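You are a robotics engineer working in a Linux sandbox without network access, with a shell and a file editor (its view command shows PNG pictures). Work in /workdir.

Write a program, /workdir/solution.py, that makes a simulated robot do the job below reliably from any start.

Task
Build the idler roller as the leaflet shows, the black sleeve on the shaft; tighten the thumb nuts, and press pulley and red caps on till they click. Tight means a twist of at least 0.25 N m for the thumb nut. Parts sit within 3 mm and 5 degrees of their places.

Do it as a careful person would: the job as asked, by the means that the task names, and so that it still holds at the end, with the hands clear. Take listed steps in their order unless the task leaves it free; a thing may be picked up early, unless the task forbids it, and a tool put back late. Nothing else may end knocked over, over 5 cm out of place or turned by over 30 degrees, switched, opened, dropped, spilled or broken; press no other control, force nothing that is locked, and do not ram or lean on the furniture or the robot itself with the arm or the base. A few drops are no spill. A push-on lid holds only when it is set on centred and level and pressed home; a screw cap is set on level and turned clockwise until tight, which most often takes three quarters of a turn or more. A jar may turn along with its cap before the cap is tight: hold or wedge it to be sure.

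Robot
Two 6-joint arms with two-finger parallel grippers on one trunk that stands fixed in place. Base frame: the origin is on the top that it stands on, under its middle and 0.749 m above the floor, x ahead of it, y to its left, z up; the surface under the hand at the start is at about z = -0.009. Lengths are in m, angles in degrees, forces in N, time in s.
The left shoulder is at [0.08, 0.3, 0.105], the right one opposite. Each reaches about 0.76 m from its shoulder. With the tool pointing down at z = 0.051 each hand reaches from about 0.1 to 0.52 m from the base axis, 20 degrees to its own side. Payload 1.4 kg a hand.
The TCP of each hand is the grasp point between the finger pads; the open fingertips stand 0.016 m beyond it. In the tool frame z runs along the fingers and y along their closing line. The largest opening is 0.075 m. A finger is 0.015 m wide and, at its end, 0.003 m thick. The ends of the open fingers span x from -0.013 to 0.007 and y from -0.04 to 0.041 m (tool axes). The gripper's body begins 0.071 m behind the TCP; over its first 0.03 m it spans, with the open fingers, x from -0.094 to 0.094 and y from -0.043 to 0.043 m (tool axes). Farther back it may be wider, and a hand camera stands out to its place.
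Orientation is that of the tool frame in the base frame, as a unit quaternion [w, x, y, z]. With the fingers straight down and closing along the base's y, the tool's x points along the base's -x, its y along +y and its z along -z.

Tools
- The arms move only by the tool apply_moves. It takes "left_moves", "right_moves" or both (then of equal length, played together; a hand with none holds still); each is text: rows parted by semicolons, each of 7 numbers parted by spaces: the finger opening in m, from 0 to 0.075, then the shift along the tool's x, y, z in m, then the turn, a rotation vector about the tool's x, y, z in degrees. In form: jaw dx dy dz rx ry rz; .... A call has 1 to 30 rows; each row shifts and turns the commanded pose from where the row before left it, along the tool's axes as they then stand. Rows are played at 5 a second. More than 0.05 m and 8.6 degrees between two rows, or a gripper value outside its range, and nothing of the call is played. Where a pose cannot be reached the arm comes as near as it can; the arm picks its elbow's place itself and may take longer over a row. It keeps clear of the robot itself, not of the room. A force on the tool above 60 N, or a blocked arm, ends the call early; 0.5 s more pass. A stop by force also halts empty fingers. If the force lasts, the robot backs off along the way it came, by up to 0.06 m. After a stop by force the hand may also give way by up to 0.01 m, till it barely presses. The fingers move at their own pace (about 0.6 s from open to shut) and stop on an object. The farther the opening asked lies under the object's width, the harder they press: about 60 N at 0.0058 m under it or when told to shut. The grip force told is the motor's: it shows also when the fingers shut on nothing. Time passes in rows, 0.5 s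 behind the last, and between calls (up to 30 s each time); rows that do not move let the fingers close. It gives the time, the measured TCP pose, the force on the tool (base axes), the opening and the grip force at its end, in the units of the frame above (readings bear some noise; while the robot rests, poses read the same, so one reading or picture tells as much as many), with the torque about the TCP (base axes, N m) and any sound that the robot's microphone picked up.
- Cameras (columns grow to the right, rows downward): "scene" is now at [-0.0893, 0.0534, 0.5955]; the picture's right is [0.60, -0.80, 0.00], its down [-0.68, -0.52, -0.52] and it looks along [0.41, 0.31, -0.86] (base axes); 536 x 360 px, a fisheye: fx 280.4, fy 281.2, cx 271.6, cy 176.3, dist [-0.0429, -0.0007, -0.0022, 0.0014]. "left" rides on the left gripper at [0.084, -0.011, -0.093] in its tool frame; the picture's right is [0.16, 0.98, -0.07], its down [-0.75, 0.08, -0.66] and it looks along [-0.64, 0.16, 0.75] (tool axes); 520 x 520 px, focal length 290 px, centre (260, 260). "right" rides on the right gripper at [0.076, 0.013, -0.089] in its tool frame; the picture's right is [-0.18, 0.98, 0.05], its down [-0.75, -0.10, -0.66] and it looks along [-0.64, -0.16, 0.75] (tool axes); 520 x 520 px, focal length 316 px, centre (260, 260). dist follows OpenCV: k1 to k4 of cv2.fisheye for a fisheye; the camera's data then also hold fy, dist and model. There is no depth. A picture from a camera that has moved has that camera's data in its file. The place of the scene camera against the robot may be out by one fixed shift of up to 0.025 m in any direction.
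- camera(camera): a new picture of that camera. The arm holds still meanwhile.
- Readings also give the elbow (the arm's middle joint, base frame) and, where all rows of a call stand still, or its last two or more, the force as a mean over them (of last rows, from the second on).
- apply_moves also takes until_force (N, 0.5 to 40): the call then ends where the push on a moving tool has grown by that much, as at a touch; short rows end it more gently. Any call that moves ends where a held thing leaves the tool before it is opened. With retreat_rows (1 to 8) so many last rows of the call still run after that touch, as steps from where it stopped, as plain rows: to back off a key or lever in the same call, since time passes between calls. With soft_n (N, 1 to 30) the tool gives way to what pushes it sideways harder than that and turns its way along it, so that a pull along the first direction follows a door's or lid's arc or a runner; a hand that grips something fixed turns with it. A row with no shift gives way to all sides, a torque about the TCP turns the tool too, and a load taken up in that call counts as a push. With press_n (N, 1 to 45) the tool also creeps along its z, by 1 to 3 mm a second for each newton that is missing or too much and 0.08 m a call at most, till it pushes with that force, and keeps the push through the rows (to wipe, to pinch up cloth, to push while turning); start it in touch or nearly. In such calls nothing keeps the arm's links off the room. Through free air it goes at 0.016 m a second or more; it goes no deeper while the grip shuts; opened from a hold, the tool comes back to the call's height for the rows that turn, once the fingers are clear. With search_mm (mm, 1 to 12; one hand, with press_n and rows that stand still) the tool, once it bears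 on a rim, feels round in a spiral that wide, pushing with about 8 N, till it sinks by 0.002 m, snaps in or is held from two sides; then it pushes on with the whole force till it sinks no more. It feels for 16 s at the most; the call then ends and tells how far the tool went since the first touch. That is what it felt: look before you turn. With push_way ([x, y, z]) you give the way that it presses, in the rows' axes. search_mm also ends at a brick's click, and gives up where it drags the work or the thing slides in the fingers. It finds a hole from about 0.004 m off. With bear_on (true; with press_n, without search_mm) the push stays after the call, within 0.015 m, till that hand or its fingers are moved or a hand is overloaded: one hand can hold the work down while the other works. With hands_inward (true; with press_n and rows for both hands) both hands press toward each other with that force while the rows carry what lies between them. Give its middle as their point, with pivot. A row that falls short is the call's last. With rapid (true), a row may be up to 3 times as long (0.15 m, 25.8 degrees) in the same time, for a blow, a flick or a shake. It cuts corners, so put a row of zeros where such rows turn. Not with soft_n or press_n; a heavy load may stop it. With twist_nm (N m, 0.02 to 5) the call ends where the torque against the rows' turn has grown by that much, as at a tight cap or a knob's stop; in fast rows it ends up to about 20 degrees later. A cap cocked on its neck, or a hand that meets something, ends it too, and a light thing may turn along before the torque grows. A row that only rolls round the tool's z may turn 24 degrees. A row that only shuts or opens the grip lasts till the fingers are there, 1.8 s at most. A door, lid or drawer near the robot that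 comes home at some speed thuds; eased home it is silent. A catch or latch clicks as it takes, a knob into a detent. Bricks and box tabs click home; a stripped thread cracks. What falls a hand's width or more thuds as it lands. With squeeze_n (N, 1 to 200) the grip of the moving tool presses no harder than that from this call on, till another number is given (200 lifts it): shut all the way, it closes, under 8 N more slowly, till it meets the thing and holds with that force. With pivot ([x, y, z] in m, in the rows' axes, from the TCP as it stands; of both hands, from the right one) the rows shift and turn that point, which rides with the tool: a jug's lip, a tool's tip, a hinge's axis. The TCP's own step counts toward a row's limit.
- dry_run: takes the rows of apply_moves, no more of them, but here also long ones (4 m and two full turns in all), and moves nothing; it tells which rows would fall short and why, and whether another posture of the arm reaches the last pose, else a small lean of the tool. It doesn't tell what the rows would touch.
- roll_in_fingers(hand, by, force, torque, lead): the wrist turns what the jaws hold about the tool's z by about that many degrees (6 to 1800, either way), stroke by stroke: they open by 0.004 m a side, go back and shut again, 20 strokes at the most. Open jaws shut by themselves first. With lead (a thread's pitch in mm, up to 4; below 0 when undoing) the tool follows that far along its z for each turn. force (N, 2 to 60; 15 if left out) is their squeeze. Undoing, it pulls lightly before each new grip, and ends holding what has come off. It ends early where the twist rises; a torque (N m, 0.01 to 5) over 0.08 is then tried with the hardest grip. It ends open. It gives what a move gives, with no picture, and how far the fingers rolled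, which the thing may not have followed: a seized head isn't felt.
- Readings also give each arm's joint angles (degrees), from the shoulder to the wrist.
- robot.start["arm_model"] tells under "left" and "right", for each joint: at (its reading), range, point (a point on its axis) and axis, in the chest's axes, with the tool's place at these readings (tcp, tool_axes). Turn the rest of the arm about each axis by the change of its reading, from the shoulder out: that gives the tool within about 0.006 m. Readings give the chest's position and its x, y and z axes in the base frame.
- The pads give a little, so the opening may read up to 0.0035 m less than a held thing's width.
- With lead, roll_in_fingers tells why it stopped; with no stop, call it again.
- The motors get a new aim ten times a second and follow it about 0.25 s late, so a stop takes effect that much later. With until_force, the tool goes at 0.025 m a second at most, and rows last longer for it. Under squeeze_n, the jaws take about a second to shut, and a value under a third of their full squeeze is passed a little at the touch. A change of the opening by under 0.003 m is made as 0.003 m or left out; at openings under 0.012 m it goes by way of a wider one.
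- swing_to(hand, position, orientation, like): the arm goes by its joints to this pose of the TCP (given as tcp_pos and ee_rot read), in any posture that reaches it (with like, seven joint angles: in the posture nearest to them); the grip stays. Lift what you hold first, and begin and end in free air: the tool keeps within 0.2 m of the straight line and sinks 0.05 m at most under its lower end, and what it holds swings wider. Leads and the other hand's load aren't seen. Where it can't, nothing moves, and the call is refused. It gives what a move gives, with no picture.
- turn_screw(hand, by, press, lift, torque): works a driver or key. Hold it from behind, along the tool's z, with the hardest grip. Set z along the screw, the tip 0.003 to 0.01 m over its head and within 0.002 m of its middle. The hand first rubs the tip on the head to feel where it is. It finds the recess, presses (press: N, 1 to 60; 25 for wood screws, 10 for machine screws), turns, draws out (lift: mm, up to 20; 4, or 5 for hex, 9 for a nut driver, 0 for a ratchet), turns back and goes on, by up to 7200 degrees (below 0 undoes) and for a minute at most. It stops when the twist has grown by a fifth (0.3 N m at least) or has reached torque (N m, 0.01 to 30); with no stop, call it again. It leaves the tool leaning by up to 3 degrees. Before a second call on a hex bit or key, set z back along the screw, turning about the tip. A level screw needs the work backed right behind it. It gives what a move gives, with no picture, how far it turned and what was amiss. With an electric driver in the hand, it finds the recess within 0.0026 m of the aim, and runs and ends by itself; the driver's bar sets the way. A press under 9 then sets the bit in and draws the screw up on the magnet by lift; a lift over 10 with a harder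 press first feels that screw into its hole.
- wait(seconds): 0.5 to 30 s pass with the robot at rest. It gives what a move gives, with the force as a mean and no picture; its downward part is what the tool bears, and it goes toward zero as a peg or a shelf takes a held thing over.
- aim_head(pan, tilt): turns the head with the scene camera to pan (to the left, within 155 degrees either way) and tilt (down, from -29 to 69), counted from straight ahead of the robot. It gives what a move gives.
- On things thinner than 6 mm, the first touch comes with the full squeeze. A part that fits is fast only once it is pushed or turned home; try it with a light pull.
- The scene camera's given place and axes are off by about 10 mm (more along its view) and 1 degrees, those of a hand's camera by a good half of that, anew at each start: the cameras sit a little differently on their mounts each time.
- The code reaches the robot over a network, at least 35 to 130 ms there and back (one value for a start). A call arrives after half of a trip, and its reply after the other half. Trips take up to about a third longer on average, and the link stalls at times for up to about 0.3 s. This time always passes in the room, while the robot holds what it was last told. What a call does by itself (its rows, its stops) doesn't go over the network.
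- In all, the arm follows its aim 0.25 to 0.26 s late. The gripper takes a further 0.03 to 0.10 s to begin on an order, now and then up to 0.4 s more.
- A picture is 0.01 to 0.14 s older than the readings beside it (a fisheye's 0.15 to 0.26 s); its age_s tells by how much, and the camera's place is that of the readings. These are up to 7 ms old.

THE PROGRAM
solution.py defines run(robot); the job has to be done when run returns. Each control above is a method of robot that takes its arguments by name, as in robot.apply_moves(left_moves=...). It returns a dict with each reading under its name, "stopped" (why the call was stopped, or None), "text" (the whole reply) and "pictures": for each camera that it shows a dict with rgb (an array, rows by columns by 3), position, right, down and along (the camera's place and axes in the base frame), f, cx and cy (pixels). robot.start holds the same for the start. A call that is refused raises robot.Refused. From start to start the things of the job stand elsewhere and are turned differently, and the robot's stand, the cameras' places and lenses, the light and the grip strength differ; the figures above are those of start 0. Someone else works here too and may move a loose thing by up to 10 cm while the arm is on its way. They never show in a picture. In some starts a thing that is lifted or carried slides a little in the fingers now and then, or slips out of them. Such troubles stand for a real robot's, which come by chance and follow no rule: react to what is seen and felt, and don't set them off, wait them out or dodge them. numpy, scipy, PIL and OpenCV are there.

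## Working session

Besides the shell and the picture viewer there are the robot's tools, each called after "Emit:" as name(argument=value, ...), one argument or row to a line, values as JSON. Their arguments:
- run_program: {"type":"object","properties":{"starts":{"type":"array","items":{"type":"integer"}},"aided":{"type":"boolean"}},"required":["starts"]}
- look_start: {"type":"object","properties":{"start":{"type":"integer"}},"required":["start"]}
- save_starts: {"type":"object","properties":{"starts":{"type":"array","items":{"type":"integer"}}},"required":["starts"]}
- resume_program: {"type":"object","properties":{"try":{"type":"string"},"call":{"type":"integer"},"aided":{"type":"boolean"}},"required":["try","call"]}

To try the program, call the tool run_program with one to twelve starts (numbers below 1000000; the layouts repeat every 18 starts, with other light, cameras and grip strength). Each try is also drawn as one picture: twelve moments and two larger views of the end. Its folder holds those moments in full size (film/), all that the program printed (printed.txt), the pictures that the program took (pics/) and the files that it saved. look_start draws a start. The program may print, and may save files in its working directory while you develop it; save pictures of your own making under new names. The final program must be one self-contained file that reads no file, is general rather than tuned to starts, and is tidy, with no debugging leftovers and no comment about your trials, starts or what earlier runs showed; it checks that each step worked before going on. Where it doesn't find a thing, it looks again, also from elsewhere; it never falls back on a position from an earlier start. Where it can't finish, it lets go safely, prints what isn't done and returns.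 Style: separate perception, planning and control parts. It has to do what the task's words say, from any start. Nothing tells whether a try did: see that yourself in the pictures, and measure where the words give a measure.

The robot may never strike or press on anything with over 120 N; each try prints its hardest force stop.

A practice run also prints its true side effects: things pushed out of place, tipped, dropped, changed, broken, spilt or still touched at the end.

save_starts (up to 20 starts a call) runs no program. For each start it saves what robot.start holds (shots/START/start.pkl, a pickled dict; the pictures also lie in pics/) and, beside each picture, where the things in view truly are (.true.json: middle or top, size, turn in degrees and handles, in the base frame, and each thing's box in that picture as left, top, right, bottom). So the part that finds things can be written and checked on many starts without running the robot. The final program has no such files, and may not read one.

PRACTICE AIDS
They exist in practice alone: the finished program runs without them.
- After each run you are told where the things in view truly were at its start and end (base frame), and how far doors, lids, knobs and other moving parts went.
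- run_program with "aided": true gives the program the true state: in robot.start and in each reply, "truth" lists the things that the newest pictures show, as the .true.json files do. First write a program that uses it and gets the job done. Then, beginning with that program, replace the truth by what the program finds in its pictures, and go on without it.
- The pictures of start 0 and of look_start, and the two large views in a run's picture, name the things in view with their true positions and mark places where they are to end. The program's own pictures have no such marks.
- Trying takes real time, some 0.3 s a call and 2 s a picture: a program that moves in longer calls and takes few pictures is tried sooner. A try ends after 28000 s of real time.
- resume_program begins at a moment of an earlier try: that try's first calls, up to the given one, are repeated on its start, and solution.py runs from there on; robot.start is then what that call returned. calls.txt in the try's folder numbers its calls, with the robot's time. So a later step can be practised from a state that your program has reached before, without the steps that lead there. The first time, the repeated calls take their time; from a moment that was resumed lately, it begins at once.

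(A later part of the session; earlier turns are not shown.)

```bash
cd /workdir && cat src/g_*.py src/h_*.py
```

```text
# ======================================================================================
# Control
# ======================================================================================

READING_SIGNS = {"left": (-1, 1, 1, 1, 1, 1), "right": (1, 1, 1, 1, -1, -1)}
FRICTION = np.array([0.42, 0.24, 0.25, 0.66, 0.73, 0.76])   # by which a joint trails its aim,
GRIND = np.array([0, 0.122, 0.132, 0.32, 0.6, 0])           # and more for each N m that it bears
DROOP = np.array([0, 0.03, 0.05, 0.12, 0.45, 0])            # for each N m of the arm's own weight
BACKLASH = np.array([0.2, 0.04, 0.01, 0.05, 0.14, 0.15])
SHOULDER = np.eye(6)[1]
BUCKLING_FORCE = 70.0                                       # at which the wrist would give way sideways
SCATTER = np.array([0.13, 0.19, 0.22, 0.19, 0.13, 0.19])   # of where a joint comes to rest


class Arm:
    """One arm, steered joint by joint: each aim leads its joint by what friction holds it back."""

    def __init__(self, link, side, belief):
        self.link, self.side, self.belief = link, side, belief
        self.held = {}                  # thing -> its fit in the tool frame
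        self.slack = np.zeros(6)        # where each joint stands in its backlash, from -1 to 1
        self.load = 0.0                 # N, borne while the fingers grip
        self.friction = np.zeros(6)     # what a joint is found to trail more than usual,
        self.bias = np.zeros(6)         # and more going forward but less going back
        self.motors = self.motor_angles(link.robot.start)
        self.read(link.robot.start)
        self.aim, self.opening = self.motors, WIDE_OPEN

    @property
    def joints(self):
        return self.motors - BACKLASH * self.slack

    @property
    def tool(self):
        return self.belief.tool(self.side, self.joints)

    def burden(self, joints):
        """How far friction holds each joint back, and how far weight pulls it off its aim."""
        load = self.load * (self.opening == 0 and self.width > 3)
        own, extra = weight_torques(self.side, joints), -load * self.belief.levers(self.side, joints, forward(self.side, joints)[:3, 3])[2]
        return FRICTION + self.friction + GRIND * abs(own + extra), DROOP * own + extra / STIFFNESS

    def trail(self, joints, way):
        friction, droop = self.burden(joints)
        return friction + way * (self.bias - droop)

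    def motor_angles(self, reply):
        """The joint readings, made finer with the tool's reading."""
        angles = np.array(reply[f"{self.side}_joint angles"])[[0, 1, 3, 4, 5, 6]]
        angles = (angles - [0, 0, 90, 90, 90, 0]) * READING_SIGNS[self.side]
        told = pose(np.array(reply[f"{self.side}_tcp_pos"]) * 1000,
                    Rotation.from_quat(np.roll(reply[f"{self.side}_ee_rot"], -1)).as_matrix())
        slopes = jacobian(self.side, angles, told[:3, 3])
        weighted = slopes.T @ np.linalg.inv(spread(0.1, 0.06))
        return angles + np.linalg.solve(weighted @ slopes + np.eye(6) / 0.03**2,
                                        weighted @ difference(told, forward(self.side, angles)))

    def read(self, reply, path=()):
        """Takes in the readings after a move along about this path."""
        motors = self.motor_angles(reply)
        steps = np.diff([self.joints, *(path if len(path) > 1 else [self.joints])], axis=0)
        shares = (abs(steps) + 1e-6) / (abs(steps) + 1e-6).sum(0)
        steps = steps + (motors - self.motors - steps.sum(0)) * shares
        for step in steps:
            self.slack = np.clip(self.slack + step / BACKLASH, -1, 1)
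        self.belief.arm_moved(self.side, abs(steps).sum(0))
        self.motors = motors
        self.width = reply[f"{self.side}_gripper_width"] * 1000
        self.moment = np.array(reply[f"{self.side}_moment"])

    def renew_aim(self):
        """In free air: tells the robot the aim outright, as stops and long rows of steps leave it a little off."""
        self.aim = np.clip(self.aim, JOINT_LOW + 2, JOINT_HIGH - 2)
        tool = forward(self.side, self.aim)
        self.link.call("swing_to", {self: ()}, hand=self.side, position=(tool[:3, 3] / 1000).tolist(),
                       orientation=np.roll(Rotation.from_matrix(tool[:3, :3]).as_quat(), 1).tolist())

    def rows_to(self, aim):
        aim = np.clip(aim, JOINT_LOW, JOINT_HIGH)
        step = inv(forward(self.side, self.aim)) @ forward(self.side, aim)
        if norm(step[:3, 3]) > 48 or norm(rotvec(step)) > 8.4 or abs(aim - self.aim).max() > 15:
            return self.rows_to((self.aim + aim) / 2) + self.rows_to(aim)
        self.aim = aim
        return [" ".join(f"{value:.6f}" for value in (self.opening / 1000, *step[:3, 3] / 1000, *rotvec(step)))]

    def aims_along(self, path):
        at, lead, aims = self.joints, self.aim - self.joints, []
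        for joints in path:
            moving, way = abs(joints - at) > 0.08, np.sign(joints - at)
            lead = np.where(moving, way * (self.trail(joints, way) + BACKLASH), lead)
            at = np.where(moving, joints, at)
            aims.append(at + lead)
        return aims

    def play(self, aims, path=(), rest=2, **options):
        self.link.play({self: aims}, rest, {self: path}, **options)

    def follow(self, path, rest=2):
        self.play(self.aims_along(path), path, rest)

    def glide(self, tool, step=10.0):
        """Moves the hand on a straight line."""
        self.follow([self.belief.joints(self.side, each) for each in line(self.tool, tool, step)])

    def sink(self, depth):
        """Lowers the hand by the shoulder alone, so that the other joints add no scatter."""
        step = SHOULDER * depth / -jacobian(self.side, self.joints, self.tool[:3, 3])[2, 1]
        self.follow(joint_path([self.joints, self.joints + step], 0.1 if depth > 0 else 0.4))

    def raised(self, frame, height):
        """The pose from which a carried pose sinks by this height to the frame."""
        shoulder = link_frames(self.side, self.joints + self.belief.values[self.side, "offsets"])[1]
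        axis, pivot = shoulder[:3, 1], shoulder[:3, 3]
        return turned(frame, axis * np.degrees(height / np.cross(axis, frame[:3, 3] - pivot)[2]), pivot)

    def levers(self, carried=np.eye(4)):
        return self.belief.levers(self.side, self.joints, (self.tool @ carried)[:3, 3])

    def lead_for(self, force):
        """How far the aims have to lead the joints for the hand to give this force."""
        return force @ self.levers() / STIFFNESS

    def set_jaws(self, opening, **options):
        rows = 2 + int(abs(opening - self.width) / 25)
        self.opening = float(np.clip(opening, 0, WIDE_OPEN))
        self.play([self.aim], rest=rows, **options)

    def misfit(self, goal, tolerances, carried):
        """The error of a pose that the hand carries, and the joints' effect on it, in tolerances."""
        frame = self.tool @ carried
        weights = np.kron(np.eye(2), goal[:3, :3].T) / np.array(tolerances)[:, None]
        true_joints = self.joints + self.belief.joint_errors(self.side, self.joints)
        return weights @ difference(goal, frame), weights @ jacobian(self.side, true_joints, frame[:3, 3])

    def settle(self, goal, tolerances, carried=np.eye(4), tries=8):
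        """Nudges as few joints as will do, till the carried pose is at the goal (tolerances in its axes)."""
        for _ in range(tries):
            error, slopes = self.misfit(goal, tolerances, carried)
            if norm(error) < 1:
                return True
            self.nudge(best_nudge(error, slopes), free=True)
        return norm(self.misfit(goal, tolerances, carried)[0]) < 1

    def nudge(self, step, free=False):
        way, before = np.sign(step), self.motors
        trail, ahead = self.trail(self.joints, way), way * (self.aim - self.motors)
        lead = np.maximum(trail, (trail + 2 * ahead) / 3)
        self.play([np.where(way == 0, self.aim, self.joints + step + way * (lead + BACKLASH))])
        went = way * (self.motors - before) > 0.05
        trailing = np.clip(way * (self.aim - self.motors) - trail, -0.4, 0.4)
        if free:
            self.friction = np.clip(self.friction + 0.06 * went * trailing, -0.18, 0.25)
            self.bias = np.clip(self.bias + 0.2 * went * trailing * way, -0.6, 0.6)


def best_nudge(error, slopes):
    """The joint steps that leave the least error to be expected, as each moved joint adds its scatter."""
    options = []
    for chosen in list(itertools.product((0, 1), repeat=6))[1:]:
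        used = slopes * chosen
        step = np.linalg.solve(used.T @ used + 0.02 * np.eye(6), used.T @ error)
        left = error - used @ step
        options.append((left @ left + 0.02 * step @ step + 0.4 * np.sum((used * SCATTER)**2), step))
    useful = [option for option in options if norm(error - slopes @ option[1]) < max(0.8, 0.5 * norm(error))]
    return min(useful or options, key=lambda option: option[0])[1]


class Push:
    """A hand that stands in touch at a pose which it carries, and pushes as the aims lead its joints."""

    def __init__(self, arm, carried, way):
        self.arm, self.tool, self.carried, self.way = arm, arm.tool, carried, way
        self.levers = arm.levers(carried)
        self.steering = np.zeros(3)     # force that keeps the hand from drifting

    @property
    def gone(self):
        return ((self.arm.tool - self.tool) @ self.carried)[:3, 3]

    @property
    def drift(self):
        return self.gone - self.way * (self.gone @ self.way)

    def aim(self, force, aside=0, shift=0):
        """The aim for a force along the way and another aside, with the hand shifted from where it began."""
        force = self.way * force + aside + self.steering
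        joints = self.arm.belief.joints(self.arm.side, shifted(self.tool, shift))
        friction, droop = self.arm.burden(joints)
        return joints + force @ self.levers / STIFFNESS + SHOULDER * friction * np.clip(-force[2] / 2.5, -1, 1) - droop

    def steer(self, shift, force):
        """Adds the force that shifts the hand by this much; the harder it pushes, the more easily it gives."""
        compliance = np.radians(self.levers / STIFFNESS) @ self.levers.T * 1000
        self.steering = self.steering + np.linalg.solve(compliance, shift) * (1 - force / BUCKLING_FORCE)


class Link:
    """The way to the robot: it plays the arms' aims, keeps their readings fresh and counts the clicks heard."""

    def __init__(self, robot, belief):
        self.robot, self.clicks = robot, 0
        self.arms = {side: Arm(self, side, belief) for side in SIDES}

    def call(self, name, paths, **arguments):
        """Makes a call that moves some arms along about these paths."""
        try:
            reply = getattr(self.robot, name)(**arguments)
            problem = reply["stopped"] or ("out of reach" in reply["text"] and "a pose was out of reach")
        except self.robot.Refused as refusal:
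            reply, problem = self.robot.wait(seconds=0.5), str(refusal)
        self.clicks += bool(re.search("heard:.*(snap|click)", reply["text"]))
        for arm in self.arms.values():
            arm.read(reply, () if problem else paths.get(arm, ()))
        if problem:
            for arm in paths:
                arm.aim = arm.motors
            raise Trouble(problem)

    def play(self, aims, rest=2, paths={}, **options):
        """Plays the aims of one arm or both, then rests for some rows."""
        rows = {arm: [row for aim in aims[arm] for row in arm.rows_to(aim)] for arm in aims}
        count = max(map(len, rows.values())) + rest
        for arm in rows:
            rows[arm] += arm.rows_to(arm.aim) * (count - len(rows[arm]))
        for first in range(0, count, 30):
            moves = {f"{arm.side}_moves": ";".join(rows[arm][first:first + 30]) for arm in rows}
            self.call("apply_moves", {arm: paths.get(arm, ())[first:first + 30] for arm in rows}, **moves, **options)

    def ramp(self, aims, rows=4):
        self.play({arm: np.linspace(arm.aim, aim, rows + 1)[1:] for arm, aim in aims.items()})

    def relax(self, *arms):
        """Takes the push off hands that stand in touch."""
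        self.play({arm: [arm.motors - arm.burden(arm.joints)[1]] for arm in arms}, rest=0)

    def wriggle(self, pushes, force, offsets, done):
        """Keeps pushing while the first hand feels its way from offset to offset, till something is done."""
        feeler, drag = pushes[0], 1.2
        if not done():
            self.ramp({push.arm: push.aim(force) for push in pushes})
        for offset in offsets:
            if done():
                return True
            way = unit(offset - feeler.drift)
            self.ramp({feeler.arm: feeler.aim(force, way * drag, offset)}, rows=3)
            drag = np.clip(drag + 0.2 * (offset - feeler.drift) @ way, 0.5, 4)
        return done()

    def press(self, travel, push, *backing):
        """Pushes ever harder till a click is heard or the hand slips, then eases off. A backing hand stands its ground."""
        clicks, pushes = self.clicks, (push, *backing)
        for force in range(3, HARDEST_PUSH + 1, 3):
            self.ramp({each.arm: each.aim(force, shift=each.way * 3) for each in pushes}, rows=2)
            if self.clicks > clicks or push.gone @ push.way > travel or max(norm(each.drift) for each in pushes) > 8:
                break
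            push.steer(-push.drift, force)
            for each in backing:
                each.steer(each.way * (2 + force / 15) - each.gone, force)
        self.ramp({each.arm: each.aim(0, -each.steering) for each in pushes}, rows=10)


# ======================================================================================
# The job: getting to know the bench
# ======================================================================================

BLUE_TRAY, GREY_TRAY = (SHELL, SHAFT, SLEEVE, PULLEY), (CAP, NUT, RED_CAP)
CRADLES = {SHAFT: 4.0, SLEEVE: 7.2}     # how far above its tray's floor a part lies
SPOTS = np.array([(x, y, 0) for x in range(40, 760, 25) for y in range(-800, 801, 25)], float)


class Bench:
    """The two arms with their cameras, and what they have found."""

    def __init__(self, robot):
        self.robot, self.belief = robot, Belief()
        self.link, self.eyes = Link(robot, self.belief), Eyes(robot, self.belief)
        self.arms, self.bed = self.link.arms, self.belief.bed
        self.planner = Planner(self.belief, self.arms)
        self.leaflet, self.trays = None, []
        self.last_poses = {}    # kind -> where a part of it was known to be before it got lost
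        self.unseen = {}        # kind -> for each of the SPOTS, the chance that a part there was overlooked since

    def nearest_arms(self, point):
        return sorted(self.arms.values(), key=lambda arm: norm(arm_base(arm.side) - point))

    def park(self, arm):
        goal = self.planner.parkings[arm.side]
        if abs(goal - arm.joints).max() > 5:
            arm.renew_aim()
            arm.follow(self.planner.route(arm, goal), rest=0)

    def travel(self, arm, tool, opening=None, alone=True):
        if alone:
            self.park(self.arms[OPPOSITE[arm.side]])
        arm.renew_aim()
        arm.bias = np.zeros(6)
        arm.opening = arm.opening if opening is None else opening
        arm.follow(self.planner.route(arm, self.belief.joints(arm.side, tool)))
        if np.any(abs(arm.aim - arm.joints) > arm.trail(arm.joints, 0) + 1):
            arm.renew_aim()

    def picture_of(self, point, distance, yaw, pitch=15, arms=None):
        """A picture of a point, and the arm that took it: the best placed one, if any can."""
        for arm in arms or self.nearest_arms(point):
            tool = self.planner.view(arm.side, self.eyes.mounts[arm.side], point, distance, yaw, pitch)
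            if tool is not None:
                with contextlib.suppress(NoWay):
                    self.travel(arm, tool, WIDE_OPEN)
                    return self.eyes.picture(arm), arm
        return None, None

    def prepare(self):
        self.belief.things, self.trays = [], []
        for arm in self.arms.values():
            self.calibrate_camera(arm)
            arm.follow(joint_path([arm.joints, np.r_[arm.joints[0], PARKED[1:]]]), rest=0)
        self.find_bed()
        for arm in self.nearest_arms(self.bed.middle):
            self.calibrate_arm(arm)
        for kinds, way in ((GREY_TRAY, 1), (BLUE_TRAY, -1)):
            self.last_poses.update(dict.fromkeys(kinds, self.bed.pose @ pose(X * 300 * way) @ ALONG_X))
            self.survey(kinds)
            self.measure_tray(kinds)
            self.survey(kinds)

    def calibrate_camera(self, arm):
        arm.renew_aim()
        shots = []
        for opening in (WIDE_OPEN, 15, 45):
            arm.set_jaws(opening)
            shots.append((self.eyes.finger_picture(arm), round(arm.width, 1)))
        self.eyes.mounts[arm.side], self.eyes.whites[arm.side], support = fit_mount(arm.side, shots)
        return support

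    def find_bed(self):
        """Finds the bed, and the leaflet that stands behind it, with the head camera."""
        def beds_in(picture):
            return detect(picture, BED, self.belief.table, BED.rests, lambda point: norm(point[:2]) < 620,
                          height_doubt=0.3, least_support=0.3)

        for pan in (0, 35, -35, 15, -15):
            self.robot.aim_head(pan=pan, tilt=55)
            beds = beds_in(head_picture(self.eyes.shot("scene")))
            if beds:
                break
        else:
            raise Trouble("the bed is not to be seen")
        frame = beds[0].pose
        frame = pose((*frame[:2, 3], self.belief.table), rot(Z * (bearing(frame[:, 0]) % 180 - 180)))
        self.belief.put(self.bed, frame, spread((25, 25, 40), 3))
        self.belief.lay(self.bed, frame, 0.05, spread(0, 0.02))
        self.robot.aim_head(pan=float(bearing(apply(frame, Y * 250))), tilt=45)
        _, leaflet = find_leaflet(head_picture(self.eyes.shot("scene")), frame)
        self.leaflet = inv(frame) @ leaflet
        self.furnish()

    def furnish(self):
        """Tells the planner of the leaflet, the wall behind it and the trays, which were measured from the bed."""
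        half, depth, height = LEAFLET_SIZE
        card = Shape([Prism([(-depth - 5, 0), (depth, 0), (0, height + 10)], -half - 5, half + 5, ALONG_X, spacing=50)])
        wall = Shape([Box(-1500, 1500, depth, depth + 200, -100, 1000)])
        origin = shifted(self.bed.pose, Z * -self.belief.table)
        self.planner.furnish([(shape, origin @ place) for shape, place in [(card, self.leaflet), (wall, self.leaflet), *self.trays]])

    def spot_bed(self, picture, arm):
        """Whether the bed is found in a picture, though it may be well off where it was believed to be."""
        fits = detect(picture, BED, self.belief.table, BED.rests, lambda point: norm(point - self.bed.middle) < 160, height_doubt=20)
        return any(self.eyes.follow(picture, arm, self.bed, BED.nearest(fit.pose, self.bed.pose)) for fit in fits[:1])

    def calibrate_arm(self, arm):
        """Looks at the bed from several sides, which shows how the arm's readings are off."""
        seen = False
        for distance, yaw, pitch in ((300, 0, 30), (250, 50, 15), (200, 0, 5), (250, -50, 15), (230, 0, 40)):
            picture, _ = self.picture_of(self.bed.middle, distance, yaw, pitch, [arm])
            if picture and seen:
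                self.eyes.follow(picture, arm, self.bed)
            elif picture:
                seen = self.spot_bed(picture, arm)
        if not seen:
            raise Trouble(f"the {arm.side} camera does not find the bed")
        self.furnish()

    def check_bed(self):
        """Makes sure of where the bed stands."""
        for yaw in (0, 40, -40, 80, -80):
            picture, arm = self.picture_of(self.bed.middle, 290, yaw)
            if picture and self.eyes.follow(picture, arm, self.bed):
                return
            self.belief.shake(self.bed, 30, 8)
            if picture and self.spot_bed(picture, arm):
                return
        raise Trouble("the bed is not to be seen")

    def survey(self, kinds):
        """Looks over a tray till all parts of these kinds are found."""
        lookouts = self.lookouts(kinds, np.ones(len(SPOTS)), tidy=True)
        while self.missing(kinds) and (lookout := next(lookouts, None)):
            self.take_stock(*lookout, self.missing(kinds))

    def missing(self, kinds):
        return [kind for kind in kinds if len(self.belief.all(kind)) < kind.count]

    def lookouts(self, kinds, unseen, tidy=False):
        """Pictures, with the arms that took them, of where parts of these kinds most likely are. Tidy parts lie together."""
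        spots = SPOTS + Z * self.belief.table
        near = cdist(spots, spots) < 85
        for shape, frame in self.planner.fixed_solids()[:2]:
            unseen[shape.distance(apply(inv(frame), spots + Z * 5)) < 10] = 0
        for attempt in range(14):
            around = [self.last_poses[kinds[0]][:3, 3]] + [thing.middle for thing in self.belief.loose(kinds) if tidy]
            chance = unseen * (1 + (norm((spots - np.mean(around, 0))[:, :2]) / 220)**2)**-4
            index = np.argmax(near @ chance)
            unseen[near[index]] *= 0.6
            picture, arm = self.picture_of(spots[index], 230, (0, 30, -30)[attempt % 3])
            if picture:
                unseen[picture.frames(spots, 40) & picture.shows(spots + Z * 12, [self.bed.solid]) & (norm(spots - picture.eye) < 280)] *= 0.3
                yield picture, arm

    def search(self, kind):
        """Looks for the parts of a kind that got lost; they may lie anyhow, on the bed too."""
        lookouts = self.lookouts([kind], self.unseen.setdefault(kind, np.ones(len(SPOTS))))
        inspected = []
        while self.missing([kind]) and (lookout := next(lookouts, None)):
            self.check_stock(*lookout)
            for thing in self.strays(lookout[0], kind)[:3]:
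                if self.missing([kind]) and not any(overlap(kind, thing.pose, kind, frame) for frame in inspected):
                    inspected.append(thing.pose)
                    self.inspect(thing)

    def strays(self, picture, kind, where=lambda point: True):
        """What looks like parts of a kind, lying anyhow, and is none of the known things; the likeliest first."""
        def within_sight(point):
            return where(point) and norm(point - picture.eye) < 340

        def on_bed(point):
            return within_sight(point) and BED.shape.distance(apply(inv(self.bed.pose), [point]))[0] < 35

        levels = ((TRAY_FLOOR, within_sight), (AXIS_Z + 4, on_bed))
        fits = [fit for level, there in levels for fit in detect(
            picture, kind, self.belief.table + level, kind.rests, there, self.planner.fixed_solids()[:1], least_support=FAINT * kind.support)]
        return [Thing(kind, fit.pose, support=fit.support) for fit in sorted(fits, key=lambda fit: -fit.support)
                if not any(overlap(kind, fit.pose, other.kind, other.pose, 4 if other.kind is kind else -1) for other in self.belief.things)]

    def inspect(self, thing):
        """Looks closely at a find from several sides, and notes it if it is really there."""
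        kind, views, guesses = thing.kind, [], [thing.pose]
        for yaw in (0, 50, -50):
            picture, arm = self.picture_of(thing.middle, 165 + kind.shape.radius / 2, yaw)
            if picture:
                views.append((picture, self.eyes.in_front_of(picture, thing)))
                guesses += [stray.pose for stray in self.strays(picture, kind, lambda point: norm(point - thing.middle) < 35)[:2]]
                fit = reconcile(views, kind, guesses)
                thing.pose, thing.support = fit.pose, fit.support
                if fit.support < FAINT * kind.support and fit.shown > 0.5:
                    return
        if len(views) > 1 and thing.support > FAINT * kind.support:
            self.belief.put(thing, self.facing(kind, thing.pose, self.last_poses[kind][:3, 2]), spread(4, 5))
            shift, tilt = gap(thing.pose, self.resting(thing)[0])
            if shift < 8 and tilt < 9:
                self.lay(thing)

    @staticmethod
    def facing(kind, frame, outward):
        """The pulley's faces look alike, but only the one that faced right in the tray can go outward."""
        return kind.reversed(frame) if kind is PULLEY and frame[:3, 2] @ outward < 0 else frame

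    def measure_tray(self, kinds):
        def parts():
            if not self.belief.loose(kinds):
                raise Trouble("no parts are to be seen")
            return np.array([thing.middle for thing in self.belief.loose(kinds)])

        pictures = []
        for yaw in (35, -35):
            picture, arm = self.picture_of(parts().mean(0), 300, yaw)
            if picture:
                self.take_stock(picture, arm, kinds)
                pictures.append(picture)
        frame, size = find_tray(pictures, parts(), self.belief.table)
        self.trays.append((tray_shape(*size), inv(self.bed.pose) @ frame))
        self.furnish()

    def take_stock(self, picture, arm, kinds):
        """Adds the parts of these kinds that the picture shows lying in their tray, the usual way up."""
        self.check_stock(picture, arm)
        floors = {kind: self.belief.table + TRAY_FLOOR + CRADLES.get(kind, 0) for kind in kinds}
        finds = [(fit, kind) for kind in kinds for fit in detect(
            picture, kind, floors[kind], kind.rests[:kind.usual], lambda point: norm(point - picture.eye) < 380, self.planner.fixed_solids()[:1])]
        for fit, kind in sorted(finds, key=lambda find: -find[0].support):
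            if kind in CRADLES and picture.colour("blue")[surroundings(picture, kind.shape, fit.pose)].mean() < 0.6:
                continue
            rivals = [other for other in self.belief.things if overlap(kind, fit.pose, other.kind, other.pose, 8)]
            if not rivals and not self.missing([kind]):
                rivals = [min(self.belief.all(kind), key=lambda other: other.support)]
            if all(rival is not self.bed and rival.support < fit.support - 0.12 for rival in rivals):
                self.forget(*rivals)
                frame = self.facing(kind, fit.pose, self.bed.pose[:3, 0])
                if self.missing([kind]):
                    self.note(picture, arm, Thing(kind, frame, support=fit.support), frame, floors[kind])

    def check_stock(self, picture, arm):
        """Corrects the loose things in the picture, and forgets those that are gone."""
        for thing in self.belief.loose((BED, *PARTS)):
            if picture.frames(thing.middle) and norm(thing.middle - picture.eye) < 380 and not self.review(picture, arm, thing):
                if thing is not self.bed and picture.contour(*thing.solid, self.eyes.in_front_of(picture, thing))[1] > 0.9:
                    self.forget(thing)

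    def review(self, picture, arm, thing):
        """Whether a loose thing is seen, though it may lie otherwise than was believed."""
        fit = self.eyes.follow(picture, arm, thing)
        frame = None if thing is self.bed else self.eyes.better_pose(picture, thing, fit)
        if frame is not None:
            self.note(picture, arm, thing, frame)
        return bool(fit) or frame is not None

    def note(self, picture, arm, thing, frame, floor=None):
        self.belief.put(thing, frame)
        self.lay(thing, floor)
        self.eyes.follow(picture, arm, thing, frame)

    def lay(self, thing, floor=None):
        """Tells the belief that the thing lies in one of its rests."""
        self.belief.lay(thing, *self.resting(thing, floor))

    def resting(self, thing, floor=None):
        """The nearest pose in which the thing can lie at this height or on whatever is under it, and the doubts of its height and tilt."""
        kind, axis = thing.kind, thing.pose[:3, 2]
        height_doubt, tilt_doubt = 0.6, spread(0, 0.3)
        if floor is None:
            under = np.r_[thing.middle[:2], self.belief.table + 3]
            on_bed, *in_trays = [shape.distance(apply(inv(frame), [under]))[0] < 0 for shape, frame in [self.bed.solid, *self.planner.fixed_solids()]]
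            cradle = any(in_trays) * CRADLES.get(kind, 0) / 2
            floor = self.belief.table + (PLATE * self.belief.scale if on_bed else any(in_trays) * TRAY_FLOOR + cradle)
            height_doubt += cradle
        if kind is not CAP and abs(axis[2]) < 0.7:
            slant = NUT_SLANT if kind is NUT and axis[2] > 0.19 else 90
            resting = turned(thing.pose, swing(axis, rot(unit(np.cross(Z, axis)) * slant) @ Z))
            tilt_doubt = spread(0, (0.3, 0.3, 0.3 if kind is SHELL and thing.pose[2, 1] > 0.9 else 60), resting)
            if kind is SHELL and thing.pose[2, 1] > 0.9:
                resting = turned(resting, swing(resting[:3, 1], Z))
        else:
            up = thing.pose[:3, np.argmax(abs(thing.pose[2, :3]))]
            resting = turned(thing.pose, swing(up, Z * np.sign(up[2])))
        return shifted(resting, Z * (floor - apply(resting, kind.shape.points)[:, 2].min())), height_doubt, tilt_doubt

    def forget(self, *things):
        for thing in things:
            self.belief.things.remove(thing)
            if thing.support:
                self.last_poses[thing.kind] = thing.pose
                self.unseen.pop(thing.kind, None)
```

```bash
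cd /workdir && cat src/i_*.py
```

```text
# ======================================================================================
# The job: taking things, putting them down and pushing them
# ======================================================================================

FINGERTIPS = np.array([1, 0, TIP])


def spiral(way, count=18):
    """Offsets that circle a way ever wider."""
    across = unit(np.cross(way, X if abs(way[2]) > 0.5 else Z))
    return [rot(way * 62 * k) @ across * (0.8 + 0.11 * k) for k in range(count)]


class Hands(Bench):
    """Takes things and brings them to a place on the bed, watching with the hand camera all the way."""

    def __init__(self, robot):
        super().__init__(robot)
        self.origins = {}   # held thing -> the pose from which it was taken

    def look(self, arm, *things):
        """Takes a picture; returns which of the things, held or not, are missed in it."""
        picture = self.eyes.picture(arm)
        return [thing for thing in things
                if not (self.eyes.follow_held if thing in arm.held else self.eyes.follow)(picture, arm, thing)]

    def see(self, arm, *things):
        """Takes a picture that has to show these things; looks a little farther for those that it misses."""
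        missed = self.look(arm, *things)
        for thing in missed:
            self.belief.shake(thing, 6, 4 if thing is self.bed else 12)
        for thing in missed and self.look(arm, *missed):
            if thing is not self.bed and thing not in arm.held:
                self.forget(thing)
            raise Trouble(f"the {thing.kind.name} is not where it was")

    def measure(self, arm, thing, shift, tilt, picture=None, leniency=LIKELY):
        """Whether a built-in thing is seen; if so its place, doubtful by this much in its own axes, is corrected."""
        place, picture = thing.place, picture or self.eyes.picture(arm)
        self.belief.shake(self.bed, 1, 0.5)
        if not self.eyes.follow(picture, arm, self.bed):
            return False
        self.belief.tie(thing, place, spread(shift, tilt, thing.pose))
        slides = int(np.broadcast_to(shift, 3)[2] * 1.5)
        starts = [thing.pose @ pose(Z * 1.5 * k) for k in range(-slides, slides + 1)]
        seen = self.eyes.follow(picture, arm, thing, *starts, leniency=leniency)
        self.belief.mount(thing, inv(self.bed.pose) @ thing.pose if seen else place)
        return bool(seen)

    def confirm(self, arm, thing, place, most_shift=2.2, most_tilt=5.0):
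        """Checks that a thing which was let go sits at its place; if not, it counts as loose again."""
        seen = None
        for yaw in (None, 30, -30):
            picture = None
            if yaw:
                picture, arm = self.picture_of(thing.middle, 190, yaw)
            self.belief.mount(thing, place)
            if arm and self.measure(arm, thing, 2, 6, picture):
                seen, (shift, tilt) = thing.place, gap(thing.place, place)
                if shift < most_shift and tilt < most_tilt:
                    return self.belief.mount(thing, place)
        self.belief.tie(thing, place if seen is None else seen, spread(1.5, 5))
        if seen is None:
            self.forget(thing)
        raise Trouble(f"the {thing.kind.name} does not sit at its place")

    def grip(self, arm, thing, grasp, width):
        """Shuts the fingers; returns the thing's pose in the tool frame."""
        arm.set_jaws(0, squeeze_n=200)
        if not -4.5 < arm.width - width < 2:
            self.forget(*{thing} & {*self.belief.loose()})
            raise Trouble(f"the fingers missed the {thing.kind.name}")
        return pose((inv(arm.tool) @ thing.pose @ grasp)[:3, 3] * [1, 0, 1]) @ inv(grasp)

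    def take(self, arm, thing, grasp, width):
        """Picks the thing up with the tool at this pose in its frame, unless it lies otherwise than it seemed."""
        def above(height):
            return shifted(thing.pose @ grasp, Z * height)

        heights = apply(thing.pose, thing.kind.shape.points)[:, 2] - apply(above(0), FINGERTIPS)[2]
        clear, last_bit = heights.max() + 5, 2.0 * (heights.min() > -1)
        self.travel(arm, above(LOOK_HEIGHT), min(WIDE_OPEN, width + 30))
        self.belief.shake(thing, 2, 3)
        planned = thing.pose
        self.review(self.eyes.picture(arm), arm, thing)
        if max(gap(thing.pose, planned)) > 15:
            return False
        self.see(arm, thing)
        arm.opening = width + GAP_TO_TAKE
        arm.glide(above(clear))
        self.see(arm, thing)
        arm.settle(above(clear), (3, 2, 4, 3, 3, 3))
        arm.glide(above(last_bit))
        self.see(arm, thing)
        for height in (last_bit, last_bit + 1.5):
            if arm.settle(above(height), (1.3, 1.5, 1.3, 2, 2, 2), tries=4):
                break
        if gap(arm.tool, above(height))[0] > 4:
            raise Trouble(f"the fingers do not get round the {thing.kind.name}")
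        if height:
            arm.sink(arm.tool[2, 3] - above(-last_bit)[2, 3])
        arm.held[thing] = Fit(self.grip(arm, thing, grasp, width), spread((1, 0.4, 0.8), (1.5, 2, 1.5)))
        self.origins[thing] = thing.pose
        self.lift(arm, 25)
        self.see(arm, thing)
        return True

    def lift(self, arm, height):
        """Raises the hand straight up, or by the shoulder where that is out of reach."""
        goal = shifted(arm.tool, Z * height)
        if joint_margin(self.belief.rough_joints(arm.side, goal)) > 0:
            arm.glide(goal)
        else:
            arm.sink(-height)

    def bring(self, arm, thing, errand):
        """Carries a held thing to an errand's first station; returns the turn of it that suits the hand best."""
        grasp = inv(arm.held[thing].pose)
        _, spin = self.planner.reach(arm.side, thing, errand, grasp, arm.width, GAP_TO_LEAVE, reserve=0)
        if spin is None:
            raise Trouble(f"the {thing.kind.name} sits badly in the fingers")
        self.travel(arm, errand.stations[0] @ spin @ grasp)
        return spin

    def fetch(self, kind, places, sides=tuple(SIDES), wish=Errand.wish):
        """Gets a part into a hand that can hold it at all these places on the bed, and to the first of them.

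        Returns the arm, the thing and the places, turned as the hand has the thing.
        """
        stopover_cost = STOPOVER_COST
        for _ in range(MOST_STOPOVERS + 4):
            self.survey([kind])
            things = self.belief.loose([kind])
            if not things:
                raise Trouble(f"no {kind.name} is to be seen")
            errand = Errand([self.bed.pose @ place for place in places], sides, wish)
            in_the_way = [thing for thing in things if gap(thing.pose, errand.stations[-1])[0] < 30]
            leg = self.planner.first_leg(in_the_way or things, errand, stopover_cost)
            if not leg:
                self.forget(*things)
                raise Trouble(f"no hand can bring a {kind.name} to its place")
            arm = self.arms[leg.side]
            if not self.take(arm, leg.thing, leg.grasp, leg.width):
                continue
            if not leg.stopover:
                return arm, leg.thing, places @ self.bring(arm, leg.thing, errand)
            self.set_down(arm, leg.thing, leg.stopover.stations[-1] @ self.bring(arm, leg.thing, leg.stopover))
            stopover_cost *= 3
        raise Trouble(f"the {kind.name} does not come to lie as needed")

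    def set_down(self, arm, thing, frame):
        """Lays a held thing down from a little above this pose."""
        self.look(arm, thing)
        arm.glide(shifted(frame, Z * 4) @ inv(arm.held[thing].pose))
        arm.settle(shifted(frame, Z * 3), (2, 2, 2, 3, 3, 3), arm.held[thing].pose, tries=3)
        arm.sink((arm.tool @ arm.held[thing].pose)[2, 3] - frame[2, 3] + 3)
        self.release(arm, GAP_TO_TAKE)
        self.lay(thing)
        self.lift(arm, LOOK_HEIGHT)
        self.see(arm, thing)

    def release(self, arm, gap_wanted=GAP_TO_LEAVE):
        self.link.relax(arm)
        for thing, grip in arm.held.items():
            self.belief.put(thing, arm.tool @ grip.pose)
            self.belief.constrain({**self.belief.hand_slopes(arm.side, arm.joints, thing.pose), thing: np.eye(6)},
                                  np.zeros(6), spread(2, 4))
        arm.held = {}
        arm.set_jaws(arm.width + gap_wanted + 1)

    def place_of(self, arm, carried):
        """Where on the bed a pose that the hand carries is."""
        return inv(self.bed.pose) @ arm.tool @ carried

    def align(self, arm, thing, place, tolerances, at=np.eye(4)):
        """Brings the held thing to a place on the bed, as closely as the camera confirms.

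        The tolerances hold at a pose in the held thing's frame.
        """
        for leeway in (1.2, 1.2, 1.2, 1.4, 1.6, 2, 2.5, 3, 4, 6):
            self.see(arm, self.bed, thing)
            goal, carried = self.bed.pose @ place @ at, arm.held[thing].pose @ at
            if norm(arm.misfit(goal, tolerances, carried)[0]) < leeway:
                return
            if not arm.settle(goal, tolerances, carried, tries=6) and leeway in (1.4, 2.5):
                arm.friction, arm.bias = FRICTION, np.zeros(6)
                arm.renew_aim()
        raise Trouble(f"the {thing.kind.name} cannot be lined up")

    def hover(self, arm, thing, place, height, tolerances):
        """Lines the held thing up at the pose from which it sinks by this height to a place."""
        self.belief.shake(self.bed, 1, 0.5)
        self.see(arm, self.bed, thing)
        above = inv(self.bed.pose) @ arm.raised(self.bed.pose @ place, height)
        arm.glide(self.bed.pose @ shifted(above, Z * 2) @ inv(arm.held[thing].pose))
        self.align(arm, thing, above, tolerances)

    def lower(self, arm, carried, place, enough, offsets):
        """Whether a carried pose gets down to within enough of a place; where it lands short, it feels for the way in."""
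        def height():
            return self.place_of(arm, carried)[2, 3] - place[2, 3]

        arm.sink(height() + 2.5)
        push = Push(arm, carried, -Z)
        return self.link.wriggle([push], 3, offsets, lambda: height() < enough)

    def touch(self, arm, thing, point, way, force, opening, doubt, short=2, others=(), final=None):
        """Puts the fingertips a little short of a point of a built-in thing; returns their pose in the tool frame.

        The hand stands so that it can push the thing to a final place, with the other arm as it is or at others.
        """
        place, others = thing.place, [self.arms[OPPOSITE[arm.side]].joints, *others]
        self.belief.mount(thing, place if final is None else final)
        face, run_up = pose(apply(thing.pose, point), self.bed.pose[:3, :3]), gap(place, thing.place)[0]
        tool = self.planner.pushing(arm.side, face[:3, 3], way, force, opening, others, run_up)
        tips, face = None if tool is None else inv(tool) @ shifted(face, -way * GAP_TO_PUSH), inv(thing.pose) @ face
        self.belief.mount(thing, place)
        if tips is None:
            raise Trouble(f"the {arm.side} hand cannot get at the {thing.kind.name}")
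        self.travel(arm, shifted(thing.pose @ face, Z * 5 - way * 24) @ inv(tips), opening, alone=False)
        for distance in (short + 10, short + 2):
            self.measure(arm, thing, doubt, 0.05)
            arm.glide(shifted(thing.pose @ face, -way * distance) @ inv(tips))
        if not self.measure(arm, thing, np.minimum(doubt, 2), 0.05):
            raise Trouble(f"the {thing.kind.name} is not seen at its place")
        arm.settle(shifted(thing.pose @ face, -way * short), (1.3, 1.2, 1.2, 2, 2, 2), tips, tries=6)
        if gap(arm.tool @ tips, shifted(thing.pose @ face, -way * short))[0] > 5:
            raise Trouble(f"something is in the {arm.side} hand's way")
        return tips

    def free_hands(self):
        """Gets both hands clear of the work; what one still holds goes back to where it was taken."""
        for arm in self.arms.values():
            for thing, grip in arm.held.items():
                thing.pose = arm.tool @ grip.pose
            arm.set_jaws(arm.opening)
            if arm.held and arm.width < 3:
                self.forget(arm.held.popitem()[0])
            if not arm.held and arm.width > arm.opening + 3:
                self.release(arm)
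            if arm.tool[2, 3] < self.belief.table + 100:
                self.lift(arm, self.belief.table + 110 - arm.tool[2, 3])
        for arm in self.arms.values():
            for thing, grip in list(arm.held.items()):
                try:
                    self.travel(arm, shifted(self.origins[thing], Z * 25) @ inv(grip.pose))
                finally:
                    self.set_down(arm, thing, self.origins[thing])
```

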